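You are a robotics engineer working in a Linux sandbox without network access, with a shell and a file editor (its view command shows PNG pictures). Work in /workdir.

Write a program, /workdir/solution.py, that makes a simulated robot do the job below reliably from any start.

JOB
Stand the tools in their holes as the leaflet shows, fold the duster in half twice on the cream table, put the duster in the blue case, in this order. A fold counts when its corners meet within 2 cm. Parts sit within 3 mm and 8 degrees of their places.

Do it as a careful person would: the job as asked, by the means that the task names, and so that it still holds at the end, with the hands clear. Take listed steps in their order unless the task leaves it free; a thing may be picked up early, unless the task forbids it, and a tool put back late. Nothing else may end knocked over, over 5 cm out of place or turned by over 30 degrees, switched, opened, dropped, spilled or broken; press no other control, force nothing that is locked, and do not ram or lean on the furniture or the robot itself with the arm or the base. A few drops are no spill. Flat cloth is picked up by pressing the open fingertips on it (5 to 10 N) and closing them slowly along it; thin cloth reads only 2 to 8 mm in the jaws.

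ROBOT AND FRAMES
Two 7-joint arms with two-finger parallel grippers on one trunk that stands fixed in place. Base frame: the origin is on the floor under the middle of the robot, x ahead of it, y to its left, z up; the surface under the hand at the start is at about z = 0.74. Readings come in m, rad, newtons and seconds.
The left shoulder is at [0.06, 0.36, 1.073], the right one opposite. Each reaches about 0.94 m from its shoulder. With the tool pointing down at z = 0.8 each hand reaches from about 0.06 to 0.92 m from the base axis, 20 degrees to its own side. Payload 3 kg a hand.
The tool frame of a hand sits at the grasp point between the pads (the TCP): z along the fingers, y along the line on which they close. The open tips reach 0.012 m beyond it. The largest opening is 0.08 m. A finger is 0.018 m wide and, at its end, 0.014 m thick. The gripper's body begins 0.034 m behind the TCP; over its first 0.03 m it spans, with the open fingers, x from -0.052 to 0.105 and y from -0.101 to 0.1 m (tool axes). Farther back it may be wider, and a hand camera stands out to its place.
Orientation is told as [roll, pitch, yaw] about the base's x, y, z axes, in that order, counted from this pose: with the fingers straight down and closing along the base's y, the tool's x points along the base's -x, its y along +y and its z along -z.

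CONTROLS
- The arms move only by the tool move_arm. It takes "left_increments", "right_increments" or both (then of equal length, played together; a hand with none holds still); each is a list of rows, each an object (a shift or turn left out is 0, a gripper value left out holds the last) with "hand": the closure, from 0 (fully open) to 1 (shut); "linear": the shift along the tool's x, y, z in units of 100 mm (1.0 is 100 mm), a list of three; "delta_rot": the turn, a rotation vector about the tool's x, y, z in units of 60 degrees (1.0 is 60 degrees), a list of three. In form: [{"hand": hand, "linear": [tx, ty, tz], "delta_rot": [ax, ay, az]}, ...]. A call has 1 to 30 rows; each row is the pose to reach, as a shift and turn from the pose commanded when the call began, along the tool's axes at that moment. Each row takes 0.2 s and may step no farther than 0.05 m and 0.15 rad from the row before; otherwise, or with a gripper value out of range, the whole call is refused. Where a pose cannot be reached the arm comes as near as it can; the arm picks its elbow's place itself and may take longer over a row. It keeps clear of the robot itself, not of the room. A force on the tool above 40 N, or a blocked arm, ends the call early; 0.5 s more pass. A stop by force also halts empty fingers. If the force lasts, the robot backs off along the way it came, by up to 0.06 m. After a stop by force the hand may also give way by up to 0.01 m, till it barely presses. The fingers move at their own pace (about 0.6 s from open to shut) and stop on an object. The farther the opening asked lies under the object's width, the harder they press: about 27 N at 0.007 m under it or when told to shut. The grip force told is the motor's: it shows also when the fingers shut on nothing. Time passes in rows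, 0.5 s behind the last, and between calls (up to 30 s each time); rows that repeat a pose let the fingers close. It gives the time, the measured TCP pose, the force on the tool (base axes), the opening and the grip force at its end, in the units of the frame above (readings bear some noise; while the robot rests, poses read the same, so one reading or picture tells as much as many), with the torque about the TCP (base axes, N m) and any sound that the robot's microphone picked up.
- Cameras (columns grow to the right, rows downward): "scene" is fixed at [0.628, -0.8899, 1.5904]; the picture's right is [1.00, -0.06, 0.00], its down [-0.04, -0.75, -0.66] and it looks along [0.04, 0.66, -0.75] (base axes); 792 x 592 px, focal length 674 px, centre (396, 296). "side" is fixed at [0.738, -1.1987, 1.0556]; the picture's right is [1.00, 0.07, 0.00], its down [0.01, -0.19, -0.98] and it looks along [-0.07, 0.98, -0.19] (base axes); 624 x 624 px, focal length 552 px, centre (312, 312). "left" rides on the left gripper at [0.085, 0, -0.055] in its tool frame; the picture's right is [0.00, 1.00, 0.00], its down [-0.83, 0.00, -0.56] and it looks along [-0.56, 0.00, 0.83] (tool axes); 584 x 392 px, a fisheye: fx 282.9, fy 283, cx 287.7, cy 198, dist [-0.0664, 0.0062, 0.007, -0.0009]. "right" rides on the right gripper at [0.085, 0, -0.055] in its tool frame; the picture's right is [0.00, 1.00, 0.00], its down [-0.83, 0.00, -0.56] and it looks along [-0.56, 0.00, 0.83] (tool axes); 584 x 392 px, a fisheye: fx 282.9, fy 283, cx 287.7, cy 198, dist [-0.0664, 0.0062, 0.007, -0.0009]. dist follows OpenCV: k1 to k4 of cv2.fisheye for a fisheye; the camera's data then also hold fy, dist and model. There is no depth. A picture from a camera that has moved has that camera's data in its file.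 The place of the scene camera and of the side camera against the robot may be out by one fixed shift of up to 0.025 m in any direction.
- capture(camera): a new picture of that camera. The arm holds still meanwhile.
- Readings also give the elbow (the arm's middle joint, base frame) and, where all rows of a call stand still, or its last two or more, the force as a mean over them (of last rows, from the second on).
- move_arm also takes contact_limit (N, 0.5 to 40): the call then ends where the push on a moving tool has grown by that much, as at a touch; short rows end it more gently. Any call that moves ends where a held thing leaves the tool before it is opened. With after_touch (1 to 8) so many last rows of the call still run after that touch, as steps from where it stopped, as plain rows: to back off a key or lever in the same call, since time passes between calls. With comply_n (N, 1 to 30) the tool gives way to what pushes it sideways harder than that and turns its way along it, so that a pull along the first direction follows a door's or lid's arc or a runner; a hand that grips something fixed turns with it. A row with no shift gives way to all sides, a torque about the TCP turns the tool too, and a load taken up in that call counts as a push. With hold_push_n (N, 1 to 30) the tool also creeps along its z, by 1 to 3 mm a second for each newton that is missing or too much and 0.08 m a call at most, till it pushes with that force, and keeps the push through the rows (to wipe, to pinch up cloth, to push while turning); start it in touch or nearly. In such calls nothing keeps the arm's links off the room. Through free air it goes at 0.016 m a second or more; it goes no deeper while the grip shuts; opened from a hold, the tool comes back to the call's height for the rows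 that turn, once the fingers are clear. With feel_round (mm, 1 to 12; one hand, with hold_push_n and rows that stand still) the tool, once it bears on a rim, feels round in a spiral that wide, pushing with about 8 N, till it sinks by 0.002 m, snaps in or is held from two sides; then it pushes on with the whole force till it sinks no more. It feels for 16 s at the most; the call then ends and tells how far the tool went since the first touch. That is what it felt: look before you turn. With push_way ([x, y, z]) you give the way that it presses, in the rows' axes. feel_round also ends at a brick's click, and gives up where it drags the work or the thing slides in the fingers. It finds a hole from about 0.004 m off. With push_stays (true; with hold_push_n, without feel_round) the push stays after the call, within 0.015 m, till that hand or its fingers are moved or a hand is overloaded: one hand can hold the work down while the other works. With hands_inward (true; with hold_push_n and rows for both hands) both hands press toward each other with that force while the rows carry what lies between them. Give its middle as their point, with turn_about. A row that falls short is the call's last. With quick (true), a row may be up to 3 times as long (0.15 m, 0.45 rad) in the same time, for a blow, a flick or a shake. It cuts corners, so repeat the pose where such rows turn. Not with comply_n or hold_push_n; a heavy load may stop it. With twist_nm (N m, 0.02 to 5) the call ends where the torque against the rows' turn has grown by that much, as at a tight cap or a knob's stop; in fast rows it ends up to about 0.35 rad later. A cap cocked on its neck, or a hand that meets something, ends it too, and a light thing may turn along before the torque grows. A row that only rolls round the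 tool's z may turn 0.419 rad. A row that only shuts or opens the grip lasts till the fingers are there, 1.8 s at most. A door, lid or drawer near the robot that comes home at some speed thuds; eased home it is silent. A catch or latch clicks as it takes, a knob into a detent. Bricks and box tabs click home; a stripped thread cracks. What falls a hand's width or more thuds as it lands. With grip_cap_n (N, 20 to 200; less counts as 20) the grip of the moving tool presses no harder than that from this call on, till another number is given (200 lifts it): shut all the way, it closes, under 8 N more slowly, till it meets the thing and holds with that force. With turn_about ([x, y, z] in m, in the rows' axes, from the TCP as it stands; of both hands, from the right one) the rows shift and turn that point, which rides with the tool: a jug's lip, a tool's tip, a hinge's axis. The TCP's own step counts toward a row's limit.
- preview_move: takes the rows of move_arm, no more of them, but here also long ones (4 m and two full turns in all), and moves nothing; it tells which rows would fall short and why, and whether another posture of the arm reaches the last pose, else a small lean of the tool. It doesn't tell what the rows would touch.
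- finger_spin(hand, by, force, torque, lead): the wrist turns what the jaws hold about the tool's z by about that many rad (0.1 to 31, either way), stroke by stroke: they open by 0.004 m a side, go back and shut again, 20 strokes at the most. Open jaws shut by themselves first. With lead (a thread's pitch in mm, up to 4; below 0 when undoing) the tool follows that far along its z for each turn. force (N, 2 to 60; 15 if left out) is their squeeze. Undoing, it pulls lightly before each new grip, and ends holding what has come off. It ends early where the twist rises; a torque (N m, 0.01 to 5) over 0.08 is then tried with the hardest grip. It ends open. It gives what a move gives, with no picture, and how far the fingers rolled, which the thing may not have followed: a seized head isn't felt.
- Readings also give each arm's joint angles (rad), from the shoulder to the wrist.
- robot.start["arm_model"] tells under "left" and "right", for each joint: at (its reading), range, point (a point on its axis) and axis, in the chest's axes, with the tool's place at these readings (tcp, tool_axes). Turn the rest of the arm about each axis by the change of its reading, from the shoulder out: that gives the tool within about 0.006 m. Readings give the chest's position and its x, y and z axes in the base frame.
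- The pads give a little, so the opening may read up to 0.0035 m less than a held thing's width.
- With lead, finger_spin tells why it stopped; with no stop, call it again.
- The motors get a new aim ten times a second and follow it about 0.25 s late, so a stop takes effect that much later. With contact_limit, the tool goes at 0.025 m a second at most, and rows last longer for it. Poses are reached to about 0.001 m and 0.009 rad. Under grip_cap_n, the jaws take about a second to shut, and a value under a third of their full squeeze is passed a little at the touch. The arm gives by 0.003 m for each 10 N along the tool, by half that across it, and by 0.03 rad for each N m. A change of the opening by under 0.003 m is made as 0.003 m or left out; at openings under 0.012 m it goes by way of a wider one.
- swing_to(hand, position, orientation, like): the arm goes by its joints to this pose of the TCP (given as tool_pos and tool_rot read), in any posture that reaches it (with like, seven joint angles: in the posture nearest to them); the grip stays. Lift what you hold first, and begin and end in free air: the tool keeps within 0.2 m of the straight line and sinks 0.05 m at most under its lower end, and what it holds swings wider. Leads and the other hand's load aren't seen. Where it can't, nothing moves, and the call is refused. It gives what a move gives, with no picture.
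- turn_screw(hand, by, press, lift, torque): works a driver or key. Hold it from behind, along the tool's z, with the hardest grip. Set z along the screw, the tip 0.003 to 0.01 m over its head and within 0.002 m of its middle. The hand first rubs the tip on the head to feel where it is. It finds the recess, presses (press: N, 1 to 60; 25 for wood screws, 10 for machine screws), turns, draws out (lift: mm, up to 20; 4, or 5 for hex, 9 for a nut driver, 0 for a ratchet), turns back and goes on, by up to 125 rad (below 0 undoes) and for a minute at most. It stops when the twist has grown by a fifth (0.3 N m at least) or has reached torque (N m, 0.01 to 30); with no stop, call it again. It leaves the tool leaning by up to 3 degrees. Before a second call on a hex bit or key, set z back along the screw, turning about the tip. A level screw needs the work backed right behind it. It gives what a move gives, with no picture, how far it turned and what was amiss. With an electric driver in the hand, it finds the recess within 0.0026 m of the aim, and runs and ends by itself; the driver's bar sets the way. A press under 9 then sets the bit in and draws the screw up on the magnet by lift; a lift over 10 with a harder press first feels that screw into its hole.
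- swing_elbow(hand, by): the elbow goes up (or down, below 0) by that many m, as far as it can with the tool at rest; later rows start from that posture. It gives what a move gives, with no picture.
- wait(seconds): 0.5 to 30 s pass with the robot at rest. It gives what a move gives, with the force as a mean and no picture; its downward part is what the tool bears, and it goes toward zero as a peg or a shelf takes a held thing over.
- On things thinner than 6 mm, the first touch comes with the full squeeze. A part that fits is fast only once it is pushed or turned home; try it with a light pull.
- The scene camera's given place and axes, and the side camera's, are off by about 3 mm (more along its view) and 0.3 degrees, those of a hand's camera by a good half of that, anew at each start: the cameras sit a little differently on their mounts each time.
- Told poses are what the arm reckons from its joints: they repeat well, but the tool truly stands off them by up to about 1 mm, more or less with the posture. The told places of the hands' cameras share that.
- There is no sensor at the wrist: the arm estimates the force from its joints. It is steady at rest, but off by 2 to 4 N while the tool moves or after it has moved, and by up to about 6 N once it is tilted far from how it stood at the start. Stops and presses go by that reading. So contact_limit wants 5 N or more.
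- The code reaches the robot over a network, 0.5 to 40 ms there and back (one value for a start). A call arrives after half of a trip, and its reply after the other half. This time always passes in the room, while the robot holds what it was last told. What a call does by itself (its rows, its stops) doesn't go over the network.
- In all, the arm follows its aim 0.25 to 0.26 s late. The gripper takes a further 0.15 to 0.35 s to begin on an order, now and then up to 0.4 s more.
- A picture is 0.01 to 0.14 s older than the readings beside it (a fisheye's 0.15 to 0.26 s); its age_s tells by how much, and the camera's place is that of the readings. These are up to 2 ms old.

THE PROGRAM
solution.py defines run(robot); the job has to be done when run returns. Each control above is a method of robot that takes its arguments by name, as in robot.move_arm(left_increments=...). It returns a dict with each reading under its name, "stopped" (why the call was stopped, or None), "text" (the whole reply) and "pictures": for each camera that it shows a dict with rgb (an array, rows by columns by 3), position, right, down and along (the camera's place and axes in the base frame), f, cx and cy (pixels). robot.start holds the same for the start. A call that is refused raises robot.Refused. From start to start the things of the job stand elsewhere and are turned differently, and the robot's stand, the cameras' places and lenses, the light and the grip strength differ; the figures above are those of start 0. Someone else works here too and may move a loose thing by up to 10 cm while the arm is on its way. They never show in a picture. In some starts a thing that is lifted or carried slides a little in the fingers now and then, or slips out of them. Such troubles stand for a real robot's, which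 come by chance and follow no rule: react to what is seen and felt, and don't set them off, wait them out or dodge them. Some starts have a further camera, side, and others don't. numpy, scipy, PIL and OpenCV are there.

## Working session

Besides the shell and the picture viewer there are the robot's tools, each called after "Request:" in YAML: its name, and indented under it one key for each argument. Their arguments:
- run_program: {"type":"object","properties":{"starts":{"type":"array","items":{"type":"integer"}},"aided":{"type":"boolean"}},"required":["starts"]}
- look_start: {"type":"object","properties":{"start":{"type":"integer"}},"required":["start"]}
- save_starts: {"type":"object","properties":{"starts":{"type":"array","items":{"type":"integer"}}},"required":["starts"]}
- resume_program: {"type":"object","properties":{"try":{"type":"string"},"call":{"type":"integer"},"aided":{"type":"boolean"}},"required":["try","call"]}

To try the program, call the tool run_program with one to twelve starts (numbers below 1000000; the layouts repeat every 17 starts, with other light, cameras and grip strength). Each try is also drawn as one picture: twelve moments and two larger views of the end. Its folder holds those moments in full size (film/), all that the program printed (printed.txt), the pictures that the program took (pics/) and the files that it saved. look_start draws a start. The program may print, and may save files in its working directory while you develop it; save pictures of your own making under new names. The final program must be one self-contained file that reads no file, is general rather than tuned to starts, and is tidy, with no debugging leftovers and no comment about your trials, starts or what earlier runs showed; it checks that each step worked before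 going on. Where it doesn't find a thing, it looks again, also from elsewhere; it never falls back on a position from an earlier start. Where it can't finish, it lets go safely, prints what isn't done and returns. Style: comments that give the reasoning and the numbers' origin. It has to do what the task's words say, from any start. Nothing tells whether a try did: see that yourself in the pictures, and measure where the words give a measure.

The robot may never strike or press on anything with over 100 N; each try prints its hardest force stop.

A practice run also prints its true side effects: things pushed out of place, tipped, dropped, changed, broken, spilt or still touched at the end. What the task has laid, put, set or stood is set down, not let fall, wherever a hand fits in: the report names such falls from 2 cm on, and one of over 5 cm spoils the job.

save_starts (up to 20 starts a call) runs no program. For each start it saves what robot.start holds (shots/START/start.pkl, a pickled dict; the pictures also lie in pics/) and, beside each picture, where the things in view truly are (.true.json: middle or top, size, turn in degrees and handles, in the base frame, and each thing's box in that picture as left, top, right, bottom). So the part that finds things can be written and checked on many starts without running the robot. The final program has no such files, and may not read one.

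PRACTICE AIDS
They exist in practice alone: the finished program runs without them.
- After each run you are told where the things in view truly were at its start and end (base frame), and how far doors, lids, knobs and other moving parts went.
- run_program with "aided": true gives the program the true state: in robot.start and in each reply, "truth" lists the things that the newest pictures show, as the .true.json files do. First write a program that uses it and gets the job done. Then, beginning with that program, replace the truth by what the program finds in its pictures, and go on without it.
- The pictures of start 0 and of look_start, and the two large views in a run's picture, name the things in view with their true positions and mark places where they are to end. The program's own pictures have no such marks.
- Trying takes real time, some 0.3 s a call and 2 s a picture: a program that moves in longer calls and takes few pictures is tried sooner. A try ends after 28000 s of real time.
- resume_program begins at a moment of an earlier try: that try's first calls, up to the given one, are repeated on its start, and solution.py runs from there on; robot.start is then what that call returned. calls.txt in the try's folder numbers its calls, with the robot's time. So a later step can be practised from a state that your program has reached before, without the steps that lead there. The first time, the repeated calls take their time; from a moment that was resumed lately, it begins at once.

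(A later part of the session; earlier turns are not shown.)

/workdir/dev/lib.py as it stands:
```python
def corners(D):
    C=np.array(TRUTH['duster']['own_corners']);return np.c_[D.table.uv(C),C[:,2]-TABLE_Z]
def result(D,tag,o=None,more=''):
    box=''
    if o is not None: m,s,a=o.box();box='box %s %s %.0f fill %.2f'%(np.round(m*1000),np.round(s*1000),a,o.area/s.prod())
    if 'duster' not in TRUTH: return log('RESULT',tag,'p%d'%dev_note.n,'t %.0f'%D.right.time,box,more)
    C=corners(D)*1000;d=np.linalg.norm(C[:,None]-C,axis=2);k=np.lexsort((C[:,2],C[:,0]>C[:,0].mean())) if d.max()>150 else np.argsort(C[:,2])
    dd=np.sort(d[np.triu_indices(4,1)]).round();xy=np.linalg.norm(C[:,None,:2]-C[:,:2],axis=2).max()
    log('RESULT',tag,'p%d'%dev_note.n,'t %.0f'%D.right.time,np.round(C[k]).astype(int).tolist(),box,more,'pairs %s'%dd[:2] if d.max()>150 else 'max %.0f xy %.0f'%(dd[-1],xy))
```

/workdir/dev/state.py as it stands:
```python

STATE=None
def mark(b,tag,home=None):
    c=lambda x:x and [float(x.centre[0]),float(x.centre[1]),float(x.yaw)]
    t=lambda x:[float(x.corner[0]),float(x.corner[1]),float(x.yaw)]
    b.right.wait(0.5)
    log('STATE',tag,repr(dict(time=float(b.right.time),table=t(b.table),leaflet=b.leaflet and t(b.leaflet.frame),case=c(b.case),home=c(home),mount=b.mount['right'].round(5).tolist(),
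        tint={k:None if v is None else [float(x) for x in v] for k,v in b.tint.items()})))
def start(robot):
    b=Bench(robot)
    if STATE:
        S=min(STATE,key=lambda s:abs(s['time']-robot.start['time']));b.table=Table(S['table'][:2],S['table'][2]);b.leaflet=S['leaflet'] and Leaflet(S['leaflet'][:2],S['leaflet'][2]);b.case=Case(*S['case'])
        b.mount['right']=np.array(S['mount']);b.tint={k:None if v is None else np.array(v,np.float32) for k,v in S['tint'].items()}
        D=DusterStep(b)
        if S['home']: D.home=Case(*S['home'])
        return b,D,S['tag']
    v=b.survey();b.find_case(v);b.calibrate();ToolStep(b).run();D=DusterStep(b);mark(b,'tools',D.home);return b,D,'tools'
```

Request:
run_program:
  starts: [167,168,169,170,171,172,173,174,175,176,178,183]
  aided: true

```text
start 167: the program ran to its end; ended at 2311 s after 1050 calls; force stops 0; side effects: none; picture: runs/077_start167/film.png
truly, at the start (base frame, m): blue case middle [0.594, -0.139, 0.753], turned -50.0 degrees; oiler middle [0.663, 0.123, 0.778], turned 77.0 degrees; drill chuck middle [0.695, 0.072, 0.766], turned -57.0 degrees; brass arbor middle [0.494, -0.049, 0.767], turned -24.0 degrees; chip brush middle [0.618, 0.073, 0.787], turned -45.0 degrees; marking crayon middle [0.712, -0.021, 0.781], turned -45.0 degrees; tommy bar middle [0.667, 0.025, 0.778], turned -45.0 degrees; duster middle [0.749, -0.279, 0.757], its own corners [[0.754, -0.169, 0.741], [0.81, -0.247, 0.741], [0.743, -0.345, 0.741], [0.667, -0.258, 0.764]], 25% lying open; cream table top [1.029, -0.364, 0.74], turned -45.0 degrees; blue case inside top [0.576, -0.153, 0.744], turned -50.0 degrees; tool block middle [0.676, 0.015, 0.749], turned -45.0 degrees
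truly, at the end (base frame, m): blue case middle [0.758, -0.344, 0.753], turned -44.0 degrees; oiler middle [0.769, -0.225, 0.784], turned 66.0 degrees; drill chuck middle [0.796, -0.251, 0.772], turned -171.0 degrees; brass arbor middle [0.819, -0.274, 0.773], turned 22.0 degrees; chip brush middle [0.841, -0.296, 0.787], turned -10.0 degrees; marking crayon middle [0.859, -0.314, 0.781], turned -10.0 degrees; tommy bar middle [0.879, -0.332, 0.778], turned -39.0 degrees; duster middle [0.586, -0.134, 0.745], its own corners [[0.572, 0.057, 0.756], [0.751, -0.104, 0.758], [0.592, -0.335, 0.746], [0.405, -0.111, 0.741]], 80% lying open; cream table top [1.029, -0.364, 0.74], turned -45.0 degrees; blue case inside top [0.742, -0.36, 0.744], turned -44.0 degrees; tool block middle [0.676, 0.015, 0.749], turned -45.0 degrees; leaflet middle [1.038, -0.128, 0.873], turned -42.0 degrees
Stopped: no fold came out with its corners together. Not done: fold the duster twice and put it in the case; slide the case back to its place.

start 168: the program ran to its end; ended at 2150 s after 948 calls; force stops 1, the hardest at 40 N; side effects: none; picture: runs/077_start168/film.png
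truly, at the start (base frame, m): blue case middle [0.442, -0.19, 0.753], turned 47.0 degrees; oiler middle [0.52, -0.06, 0.778], turned 115.0 degrees; drill chuck middle [0.478, -0.011, 0.766], turned 33.0 degrees; brass arbor middle [0.568, -0.104, 0.767], turned -39.0 degrees; chip brush middle [0.521, 0.024, 0.787], turned -45.0 degrees; marking crayon middle [0.615, -0.071, 0.781], turned -45.0 degrees; tommy bar middle [0.57, -0.025, 0.778], turned -45.0 degrees; duster middle [0.631, -0.319, 0.758], its own corners [[0.645, -0.204, 0.744], [0.694, -0.287, 0.741], [0.608, -0.371, 0.741], [0.58, -0.264, 0.75]], 28% lying open; cream table top [0.923, -0.4, 0.74], turned -45.0 degrees; blue case inside top [0.459, -0.206, 0.744], turned 47.0 degrees; tool block middle [0.579, -0.035, 0.749], turned -45.0 degrees
truly, at the end (base frame, m): blue case middle [0.442, -0.192, 0.753], turned 48.0 degrees; oiler middle [0.322, -0.185, 0.784], turned 126.0 degrees; drill chuck middle [0.347, -0.158, 0.772], turned 177.0 degrees; brass arbor middle [0.369, -0.133, 0.773], turned 110.0 degrees; chip brush middle [0.39, -0.111, 0.787], turned 74.0 degrees; marking crayon middle [0.408, -0.091, 0.781], turned 118.0 degrees; tommy bar middle [0.425, -0.071, 0.778], turned 119.0 degrees; duster middle [0.461, -0.211, 0.748], its own corners [[0.362, -0.216, 0.75], [0.364, -0.216, 0.748], [0.363, -0.21, 0.756], [0.363, -0.213, 0.75]], 26% lying open; cream table top [0.923, -0.4, 0.74], turned -45.0 degrees; blue case inside top [0.459, -0.208, 0.744], turned 48.0 degrees; tool block middle [0.579, -0.034, 0.749], turned -45.0 degrees; leaflet middle [0.906, -0.184, 0.873], turned -46.0 degrees
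The tools stand in their holes, and the duster lies folded in the case.

start 169: the program ran to its end; ended at 2319 s after 1685 calls; force stops 0; side effects: wiper on the floor; picture: runs/077_start169/film.png
truly, at the start (base frame, m): blue case middle [0.452, -0.213, 0.753], turned -136.0 degrees; oiler middle [0.617, -0.06, 0.778], turned 157.0 degrees; drill chuck middle [0.554, -0.005, 0.766], turned -126.0 degrees; brass arbor middle [0.557, 0.134, 0.767], turned 111.0 degrees; chip brush middle [0.47, -0.021, 0.787], turned -46.0 degrees; marking crayon middle [0.562, -0.117, 0.781], turned -46.0 degrees; tommy bar middle [0.518, -0.071, 0.778], turned -46.0 degrees; duster middle [0.647, -0.306, 0.756], its own corners [[0.671, -0.192, 0.741], [0.708, -0.275, 0.741], [0.66, -0.394, 0.741], [0.539, -0.304, 0.741]], 34% lying open; cream table top [0.887, -0.435, 0.74], turned -45.0 degrees; blue case inside top [0.436, -0.197, 0.744], turned -136.0 degrees; tool block middle [0.527, -0.08, 0.749], turned -46.0 degrees
truly, at the end (base frame, m): blue case middle [0.619, -0.418, 0.753], turned -44.0 degrees; oiler middle [0.631, -0.3, 0.784], turned -141.0 degrees; drill chuck middle [0.657, -0.325, 0.772], turned -175.0 degrees; brass arbor middle [0.68, -0.347, 0.773], turned 173.0 degrees; chip brush middle [0.703, -0.369, 0.787], turned 13.0 degrees; marking crayon middle [0.721, -0.388, 0.781], turned 25.0 degrees; tommy bar middle [0.74, -0.405, 0.778], turned 23.0 degrees; duster middle [0.378, 0.263, 0.015], its own corners [[0.332, 0.376, 0.001], [0.495, 0.245, 0.003], [0.458, 0.161, 0.005], [0.345, 0.285, 0.001]], 31% lying open; cream table top [0.887, -0.435, 0.74], turned -45.0 degrees; blue case inside top [0.603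, -0.435, 0.744], turned -44.0 degrees; blue work t-shirt middle [0.898, -0.534, 0.784], its own corners (two of the hem, then the upper outer ends) [[0.838, -0.605, 0.743], [0.893, -0.514, 0.742], [0.928, -0.678, 0.752], [0.808, -0.54, 0.741]], the middle of its top edge [0.997, -0.479, 0.745], 12% lying open
Stopped: no fold came out with its corners together. Not done: fold the duster twice and put it in the case; slide the case back to its place.

start 170: the program ran to its end; ended at 2307 s after 1014 calls; force stops 6, the hardest at 40 N; side effects: none; picture: runs/077_start170/film.png
truly, at the start (base frame, m): blue case middle [0.539, -0.242, 0.753], turned 122.0 degrees; oiler middle [0.638, 0.034, 0.778], turned -115.0 degrees; drill chuck middle [0.712, -0.083, 0.766], turned 164.0 degrees; brass arbor middle [0.765, -0.104, 0.767], turned 131.0 degrees; chip brush middle [0.583, -0.033, 0.787], turned -45.0 degrees; marking crayon middle [0.677, -0.127, 0.781], turned -45.0 degrees; tommy bar middle [0.631, -0.081, 0.778], turned -45.0 degrees; duster middle [0.742, -0.396, 0.761], its own corners [[0.752, -0.294, 0.741], [0.797, -0.377, 0.741], [0.753, -0.467, 0.789], [0.679, -0.347, 0.75]], 22% lying open; cream table top [0.993, -0.47, 0.74], turned -45.0 degrees; blue case inside top [0.558, -0.23, 0.744], turned 122.0 degrees; tool block middle [0.641, -0.091, 0.749], turned -45.0 degrees
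truly, at the end (base frame, m): blue case middle [0.719, -0.446, 0.753], turned -39.0 degrees; oiler middle [0.719, -0.326, 0.784], turned 73.0 degrees; drill chuck middle [0.748, -0.349, 0.772], turned 130.0 degrees; brass arbor middle [0.774, -0.371, 0.773], turned -100.0 degrees; chip brush middle [0.797, -0.39, 0.787], turned 74.0 degrees; marking crayon middle [0.818, -0.406, 0.781], turned 56.0 degrees; tommy bar middle [0.839, -0.424, 0.778], turned 43.0 degrees; duster middle [0.553, -0.18, 0.749], its own corners [[0.414, -0.105, 0.745], [0.529, -0.026, 0.741], [0.72, -0.215, 0.741], [0.513, -0.361, 0.741]], 66% lying open; cream table top [0.993, -0.47, 0.74], turned -45.0 degrees; blue case inside top [0.705, -0.464, 0.744], turned -39.0 degrees; tool block middle [0.641, -0.091, 0.749], turned -45.0 degrees; leaflet middle [1.028, -0.249, 0.873], turned -53.0 degrees
Stopped: no fold came out with its corners together. Not done: fold the duster twice and put it in the case; slide the case back to its place.

start 171: the program ran to its end; ended at 2102 s after 978 calls; force stops 1, the hardest at 40 N; side effects: none; picture: runs/077_start171/film.png
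truly, at the start (base frame, m): blue case middle [0.568, -0.175, 0.753], turned -147.0 degrees; oiler middle [0.672, 0.031, 0.778], turned 37.0 degrees; drill chuck middle [0.724, -0.018, 0.766], turned 129.0 degrees; brass arbor middle [0.653, 0.096, 0.767], turned 30.0 degrees; chip brush middle [0.583, 0.038, 0.787], turned -45.0 degrees; marking crayon middle [0.677, -0.056, 0.781], turned -45.0 degrees; tommy bar middle [0.631, -0.011, 0.778], turned -45.0 degrees; duster middle [0.742, -0.326, 0.761], its own corners [[0.752, -0.223, 0.741], [0.797, -0.306, 0.741], [0.753, -0.396, 0.789], [0.679, -0.277, 0.75]], 22% lying open; cream table top [0.993, -0.4, 0.74], turned -45.0 degrees; blue case inside top [0.555, -0.155, 0.744], turned -147.0 degrees; tool block middle [0.641, -0.02, 0.749], turned -45.0 degrees
truly, at the end (base frame, m): blue case middle [0.565, -0.178, 0.753], turned -149.0 degrees; oiler middle [0.678, -0.219, 0.784], turned 24.0 degrees; drill chuck middle [0.646, -0.238, 0.772], turned -42.0 degrees; brass arbor middle [0.618, -0.256, 0.773], turned 57.0 degrees; chip brush middle [0.592, -0.271, 0.787], turned -81.0 degrees; marking crayon middle [0.569, -0.284, 0.781], turned -35.0 degrees; tommy bar middle [0.545, -0.297, 0.778], turned -81.0 degrees; duster middle [0.555, -0.159, 0.748], its own corners [[0.648, -0.187, 0.747], [0.648, -0.182, 0.747], [0.645, -0.189, 0.753], [0.646, -0.185, 0.745]], 26% lying open; cream table top [0.993, -0.4, 0.74], turned -45.0 degrees; blue case inside top [0.554, -0.159, 0.744], turned -149.0 degrees; tool block middle [0.641, -0.02, 0.749], turned -45.0 degrees; leaflet middle [0.999, -0.128, 0.873], turned -44.0 degrees
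The tools stand in their holes, and the duster lies folded in the case.

start 172: the program ran to its end; ended at 2215 s after 1021 calls; force stops 0; side effects: none; picture: runs/077_start172/film.png
truly, at the start (base frame, m): blue case middle [0.539, -0.249, 0.753], turned 62.0 degrees; oiler middle [0.575, 0.05, 0.778], turned 8.0 degrees; drill chuck middle [0.722, -0.067, 0.766], turned -166.0 degrees; brass arbor middle [0.655, 0.139, 0.767], turned -58.0 degrees; chip brush middle [0.58, 0.004, 0.787], turned -40.0 degrees; marking crayon middle [0.682, -0.082, 0.781], turned -40.0 degrees; tommy bar middle [0.633, -0.041, 0.778], turned -40.0 degrees; duster middle [0.703, -0.361, 0.762], its own corners [[0.692, -0.26, 0.743], [0.762, -0.342, 0.741], [0.701, -0.425, 0.794], [0.628, -0.316, 0.768]], 22% lying open; cream table top [0.958, -0.435, 0.74], turned -45.0 degrees; blue case inside top [0.56, -0.259, 0.744], turned 62.0 degrees; tool block middle [0.643, -0.049, 0.749], turned -40.0 degrees
truly, at the end (base frame, m): blue case middle [0.538, -0.252, 0.753], turned 64.0 degrees; oiler middle [0.422, -0.279, 0.784], turned -19.0 degrees; drill chuck middle [0.438, -0.245, 0.772], turned -104.0 degrees; brass arbor middle [0.452, -0.216, 0.773], turned 84.0 degrees; chip brush middle [0.465, -0.189, 0.787], turned 101.0 degrees; marking crayon middle [0.477, -0.165, 0.781], turned 122.0 degrees; tommy bar middle [0.489, -0.141, 0.778], turned -40.0 degrees; duster middle [0.557, -0.265, 0.748], its own corners [[0.465, -0.293, 0.757], [0.467, -0.3, 0.745], [0.465, -0.299, 0.746], [0.464, -0.297, 0.757]], 27% lying open; cream table top [0.958, -0.435, 0.74], turned -45.0 degrees; blue case inside top [0.559, -0.262, 0.744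], turned 64.0 degrees; tool block middle [0.642, -0.048, 0.749], turned -40.0 degrees
The tools stand in their holes, and the duster lies folded in the case.

start 173: the program ran to its end; ended at 2375 s after 1041 calls; force stops 3, the hardest at 40 N; side effects: none; picture: runs/077_start173/film.png
truly, at the start (base frame, m): blue case middle [0.455, -0.21, 0.753], turned 31.0 degrees; oiler middle [0.58, -0.033, 0.778], turned -86.0 degrees; drill chuck middle [0.467, 0.01, 0.766], turned -67.0 degrees; brass arbor middle [0.588, 0.136, 0.767], turned -123.0 degrees; chip brush middle [0.497, -0.022, 0.787], turned -45.0 degrees; marking crayon middle [0.591, -0.117, 0.781], turned -45.0 degrees; tommy bar middle [0.546, -0.071, 0.778], turned -45.0 degrees; duster middle [0.61, -0.317, 0.759], its own corners [[0.64, -0.204, 0.744], [0.671, -0.294, 0.741], [0.599, -0.395, 0.741], [0.489, -0.349, 0.741]], 29% lying open; cream table top [0.887, -0.435, 0.74], turned -45.0 degrees; blue case inside top [0.467, -0.23, 0.744], turned 31.0 degrees; tool block middle [0.555, -0.081, 0.749], turned -45.0 degrees
truly, at the end (base frame, m): blue case middle [0.62, -0.417, 0.753], turned -44.0 degrees; oiler middle [0.63, -0.298, 0.784], turned -152.0 degrees; drill chuck middle [0.657, -0.323, 0.772], turned 88.0 degrees; brass arbor middle [0.681, -0.347, 0.773], turned -78.0 degrees; chip brush middle [0.703, -0.367, 0.787], turned -11.0 degrees; marking crayon middle [0.722, -0.385, 0.781], turned 50.0 degrees; tommy bar middle [0.741, -0.405, 0.778], turned 20.0 degrees; duster middle [0.352, -0.142, 0.746], its own corners [[0.368, -0.247, 0.746], [0.363, -0.218, 0.744], [0.346, -0.235, 0.743], [0.348, -0.231, 0.741]], 27% lying open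; cream table top [0.887, -0.435, 0.74], turned -45.0 degrees; blue case inside top [0.604, -0.433, 0.744], turned -44.0 degrees; blue work t-shirt middle [0.898, -0.534, 0.784], its own corners (two of the hem, then the upper outer ends) [[0.838, -0.605, 0.743], [0.893, -0.514, 0.742], [0.928, -0.678, 0.752], [0.808, -0.54, 0.741]], the middle of its top edge [0.997, -0.479, 0.745], 12% lying open
Stopped: no fold came out with its corners together. Not done: fold the duster twice and put it in the case; slide the case back to its place.

start 174: the program ran to its end; ended at 2338 s after 1044 calls; force stops 1, the hardest at 40 N; side effects: none; picture: runs/077_start174/film.png
truly, at the start (base frame, m): blue case middle [0.447, -0.242, 0.753], turned -46.0 degrees; oiler middle [0.524, -0.049, 0.784], turned -44.0 degrees; drill chuck middle [0.635, -0.088, 0.766], turned 68.0 degrees; brass arbor middle [0.616, -0.138, 0.773], turned -44.0 degrees; chip brush middle [0.499, -0.025, 0.787], turned -44.0 degrees; marking crayon middle [0.595, -0.117, 0.781], turned -44.0 degrees; tommy bar middle [0.548, -0.073, 0.778], turned -44.0 degrees; duster middle [0.62, -0.355, 0.755], its own corners [[0.659, -0.246, 0.741], [0.687, -0.33, 0.741], [0.621, -0.457, 0.741], [0.51, -0.356, 0.741]], 33% lying open; cream table top [0.923, -0.47, 0.74], turned -45.0 degrees; blue case inside top [0.43, -0.258, 0.744], turned -46.0 degrees; tool block middle [0.558, -0.082, 0.749], turned -44.0 degrees
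truly, at the end (base frame, m): blue case middle [0.654, -0.451, 0.753], turned -44.0 degrees; oiler middle [0.665, -0.333, 0.784], turned -92.0 degrees; drill chuck middle [0.692, -0.359, 0.772], turned -20.0 degrees; brass arbor middle [0.716, -0.381, 0.773], turned -41.0 degrees; chip brush middle [0.737, -0.402, 0.787], turned -13.0 degrees; marking crayon middle [0.756, -0.421, 0.781], turned 17.0 degrees; tommy bar middle [0.775, -0.44, 0.778], turned 90.0 degrees; duster middle [0.449, -0.223, 0.742], its own corners [[0.244, -0.204, 0.747], [0.436, -0.426, 0.741], [0.658, -0.236, 0.745], [0.467, -0.046, 0.765]], 97% lying open; cream table top [0.923, -0.47, 0.74], turned -45.0 degrees; blue case inside top [0.638, -0.468, 0.744], turned -44.0 degrees; tool block middle [0.558, -0.082, 0.749], turned -44.0 degrees; leaflet middle [0.941, -0.218, 0.873], turned -50.0 degrees
Stopped: no fold came out with its corners together. Not done: fold the duster twice and put it in the case; slide the case back to its place.

start 175: the program ran to its end; ended at 2346 s after 1055 calls; force stops 10, the hardest at 40 N; side effects: none; picture: runs/077_start175/film.png
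truly, at the start (base frame, m): blue case middle [0.493, -0.043, 0.753], turned -39.0 degrees; oiler middle [0.631, 0.256, 0.778], turned -125.0 degrees; drill chuck middle [0.619, 0.073, 0.772], turned -45.0 degrees; brass arbor middle [0.7, 0.069, 0.767], turned -169.0 degrees; chip brush middle [0.547, 0.144, 0.787], turned -45.0 degrees; marking crayon middle [0.641, 0.05, 0.781], turned -45.0 degrees; tommy bar middle [0.596, 0.095, 0.778], turned -45.0 degrees; duster middle [0.705, -0.143, 0.759], its own corners [[0.704, -0.045, 0.741], [0.761, -0.122, 0.741], [0.708, -0.202, 0.741], [0.665, -0.069, 0.754]], 22% lying open; cream table top [0.958, -0.294, 0.74], turned -45.0 degrees; blue case inside top [0.479, -0.061, 0.744], turned -39.0 degrees; tool block middle [0.605, 0.086, 0.749], turned -45.0 degrees; leaflet middle [0.953, -0.06, 0.873], turned -44.0 degrees
truly, at the end (base frame, m): blue case middle [0.689, -0.274, 0.753], turned -44.0 degrees; oiler middle [0.7, -0.155, 0.784], turned -120.0 degrees; drill chuck middle [0.726, -0.181, 0.772], turned 79.0 degrees; brass arbor middle [0.751, -0.204, 0.773], turned -26.0 degrees; chip brush middle [0.772, -0.225, 0.787], turned -18.0 degrees; marking crayon middle [0.791, -0.244, 0.781], turned 31.0 degrees; tommy bar middle [0.81, -0.262, 0.778], turned 122.0 degrees; duster middle [0.488, -0.048, 0.742], its own corners [[0.5, 0.156, 0.749], [0.298, -0.04, 0.75], [0.477, -0.256, 0.741], [0.68, -0.055, 0.75]], 97% lying open; cream table top [0.958, -0.294, 0.74], turned -45.0 degrees; blue case inside top [0.673, -0.291, 0.744], turned -44.0 degrees; tool block middle [0.605, 0.086, 0.749], turned -45.0 degrees; leaflet middle [0.953, -0.06, 0.873], turned -44.0 degrees
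Stopped: no fold came out with its corners together. Not done: fold the duster twice and put it in the case; slide the case back to its place.

start 176: the program ran to its end; ended at 2146 s after 988 calls; force stops 4, the hardest at 40 N; side effects: none; picture: runs/077_start176/film.png
truly, at the start (base frame, m): blue case middle [0.444, -0.255, 0.753], turned 57.0 degrees; oiler middle [0.454, -0.042, 0.778], turned -15.0 degrees; drill chuck middle [0.633, -0.075, 0.766], turned 101.0 degrees; brass arbor middle [0.527, -0.13, 0.767], turned 3.0 degrees; chip brush middle [0.477, 0.003, 0.787], turned -45.0 degrees; marking crayon middle [0.571, -0.091, 0.781], turned -45.0 degrees; tommy bar middle [0.525, -0.046, 0.778], turned -45.0 degrees; duster middle [0.665, -0.304, 0.76], its own corners [[0.668, -0.208, 0.745], [0.714, -0.284, 0.741], [0.705, -0.365, 0.768], [0.573, -0.279, 0.745]], 21% lying open; cream table top [0.887, -0.435, 0.74], turned -45.0 degrees; blue case inside top [0.463, -0.267, 0.744], turned 57.0 degrees; tool block middle [0.535, -0.055, 0.749], turned -45.0 degrees; leaflet middle [0.9, -0.15, 0.873], turned -47.0 degrees
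truly, at the end (base frame, m): blue case middle [0.44, -0.258, 0.753], turned 58.0 degrees; oiler middle [0.321, -0.272, 0.784], turned 57.0 degrees; drill chuck middle [0.341, -0.241, 0.772], turned -99.0 degrees; brass arbor middle [0.358, -0.213, 0.773], turned 153.0 degrees; chip brush middle [0.374, -0.188, 0.787], turned 84.0 degrees; marking crayon middle [0.389, -0.164, 0.781], turned 116.0 degrees; tommy bar middle [0.403, -0.142, 0.778], turned 116.0 degrees; duster middle [0.457, -0.275, 0.748], its own corners [[0.362, -0.297, 0.747], [0.363, -0.294, 0.747], [0.361, -0.296, 0.748], [0.362, -0.291, 0.75]], 26% lying open; cream table top [0.887, -0.435, 0.74], turned -45.0 degrees; blue case inside top [0.46, -0.27, 0.744], turned 58.0 degrees; tool block middle [0.535, -0.055, 0.749], turned -45.0 degrees; leaflet middle [0.9, -0.15, 0.873], turned -47.0 degrees
The tools stand in their holes, and the duster lies folded in the case.

start 178: the program ran to its end; ended at 2312 s after 989 calls; force stops 0; side effects: none; picture: runs/077_start178/film.png
truly, at the start (base frame, m): blue case middle [0.442, -0.234, 0.753], turned 143.0 degrees; oiler middle [0.424, -0.027, 0.778], turned 161.0 degrees; drill chuck middle [0.5, -0.062, 0.766], turned 56.0 degrees; brass arbor middle [0.599, -0.105, 0.767], turned -112.0 degrees; chip brush middle [0.522, 0.025, 0.787], turned -45.0 degrees; marking crayon middle [0.617, -0.069, 0.781], turned -45.0 degrees; tommy bar middle [0.572, -0.024, 0.778], turned -45.0 degrees; duster middle [0.624, -0.335, 0.756], its own corners [[0.644, -0.23, 0.749], [0.683, -0.308, 0.741], [0.647, -0.399, 0.741], [0.51, -0.345, 0.749]], 32% lying open; cream table top [0.887, -0.435, 0.74], turned -45.0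 degrees; blue case inside top [0.456, -0.216, 0.744], turned 143.0 degrees; tool block middle [0.581, -0.033, 0.749], turned -45.0 degrees; leaflet middle [0.915, -0.163, 0.873], turned -44.0 degrees
truly, at the end (base frame, m): blue case middle [0.625, -0.414, 0.753], turned -47.0 degrees; oiler middle [0.641, -0.296, 0.784], turned -69.0 degrees; drill chuck middle [0.667, -0.323, 0.772], turned 153.0 degrees; brass arbor middle [0.689, -0.347, 0.773], turned -64.0 degrees; chip brush middle [0.71, -0.369, 0.787], turned 45.0 degrees; marking crayon middle [0.728, -0.388, 0.781], turned 43.0 degrees; tommy bar middle [0.746, -0.407, 0.778], turned 51.0 degrees; duster middle [0.428, -0.189, 0.742], its own corners [[0.22, -0.18, 0.741], [0.434, 0.008, 0.759], [0.633, -0.194, 0.749], [0.427, -0.39, 0.741]], 97% lying open; cream table top [0.887, -0.435, 0.74], turned -45.0 degrees; blue case inside top [0.608, -0.43, 0.744], turned -47.0 degrees; tool block middle [0.581, -0.033, 0.749], turned -45.0 degrees; leaflet middle [0.915, -0.163, 0.873], turned -44.0 degrees
Stopped: no fold came out with its corners together. Not done: fold the duster twice and put it in the case; slide the case back to its place.

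start 183: the program ran to its end; ended at 2338 s after 1046 calls; force stops 0; side effects: none; picture: runs/077_start183/film.png
truly, at the start (base frame, m): blue case middle [0.422, -0.237, 0.753], turned -139.0 degrees; oiler middle [0.452, 0.031, 0.778], turned 130.0 degrees; drill chuck middle [0.501, -0.078, 0.766], turned -36.0 degrees; brass arbor middle [0.464, -0.056, 0.767], turned -145.0 degrees; chip brush middle [0.519, 0.008, 0.787], turned -43.0 degrees; marking crayon middle [0.617, -0.083, 0.781], turned -43.0 degrees; tommy bar middle [0.57, -0.039, 0.778], turned -43.0 degrees; duster middle [0.614, -0.311, 0.757], its own corners [[0.618, -0.195, 0.741], [0.674, -0.277, 0.742], [0.608, -0.371, 0.741], [0.523, -0.328, 0.741]], 28% lying open; cream table top [0.887, -0.435, 0.74], turned -45.0 degrees; blue case inside top [0.406, -0.22, 0.744], turned -139.0 degrees; tool block middle [0.579, -0.048, 0.749], turned -43.0 degrees
truly, at the end (base frame, m): blue case middle [0.418, -0.235, 0.753], turned -139.0 degrees; oiler middle [0.535, -0.256, 0.784], turned 130.0 degrees; drill chuck middle [0.508, -0.281, 0.772], turned -97.0 degrees; brass arbor middle [0.483, -0.303, 0.773], turned -172.0 degrees; chip brush middle [0.461, -0.322, 0.787], turned -85.0 degrees; marking crayon middle [0.44, -0.34, 0.781], turned -64.0 degrees; tommy bar middle [0.42, -0.356, 0.778], turned -67.0 degrees; duster middle [0.403, -0.215, 0.748], its own corners [[0.496, -0.22, 0.763], [0.501, -0.221, 0.759], [0.5, -0.221, 0.753], [0.498, -0.219, 0.745]], 26% lying open; cream table top [0.887, -0.435, 0.74], turned -45.0 degrees; blue case inside top [0.403, -0.217, 0.744], turned -139.0 degrees; tool block middle [0.579, -0.048, 0.749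], turned -43.0 degrees
The tools stand in their holes, and the duster lies folded in the case.
```

```bash
cd /workdir; ls; wc -l src/*.py; cat lg.sh build.sh
```

```text
allp.sh
build.sh
cl.py
cm.py
cs.py
cz.py
dev
dv.py
ed.py
fz.py
geo.py
hm.py
ik.py
kz.py
lay.py
lg.sh
looks.py
mid.py
mont.py
orth.py
pics
pv.py
pz.py
qq.py
rs.py
runs
shots
show.sh
sm.sh
snaps.py
solution.py
src
start0
tc.py
tl.sh
tr.py
trk.py
trk2.py
v
v2.sh
var.sh
wd.py
zoom.py
   273 src/10_motion.py
   110 src/20_view.py
   104 src/25_table.py
   313 src/30_things.py
   128 src/40_bench.py
   487 src/50_tools.py
    85 src/60_case.py
   678 src/70_duster.py
    49 src/90_main.py
  2227 total
#!/bin/bash
# lg.sh RUN START [width]: the log after the tools
awk '/^STATE tools/{f=1;next} f||!h' h=$(grep -c '^STATE tools' runs/$1_start$2/log.txt) runs/$1_start$2/log.txt | grep -v -E '^STATE|^case fit' | sed -E 's/ +/ /g; s/stopped in row [0-9]+ \([a-z]+ hand\): //; s/; the commanded.*//; s/time: [0-9.]+$//; /^(left|right)_/d' | cut -c1-${3:-200}
#!/bin/bash
# build.sh [dev main]  -> solution.py (with #DEV lines); build.sh final -> without them
cd /workdir
if [ "$1" = final ]; then cat src/*.py | grep -v '#DEV$' | cat -s | python -c "
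import sys,re
s=sys.stdin.read()
s=re.sub(r'\n+(\n(?:def|class) |\n# -{20,}\n# )',r'\n\n\1',s)
print(s.strip())" > solution.py
elif [ -n "$1" ]; then cat src/*.py dev/state.py $1 > solution.py
else cat src/*.py dev/state.py dev/lib.py > solution.py; fi
python -c "import ast;ast.parse(open('solution.py').read())"
```

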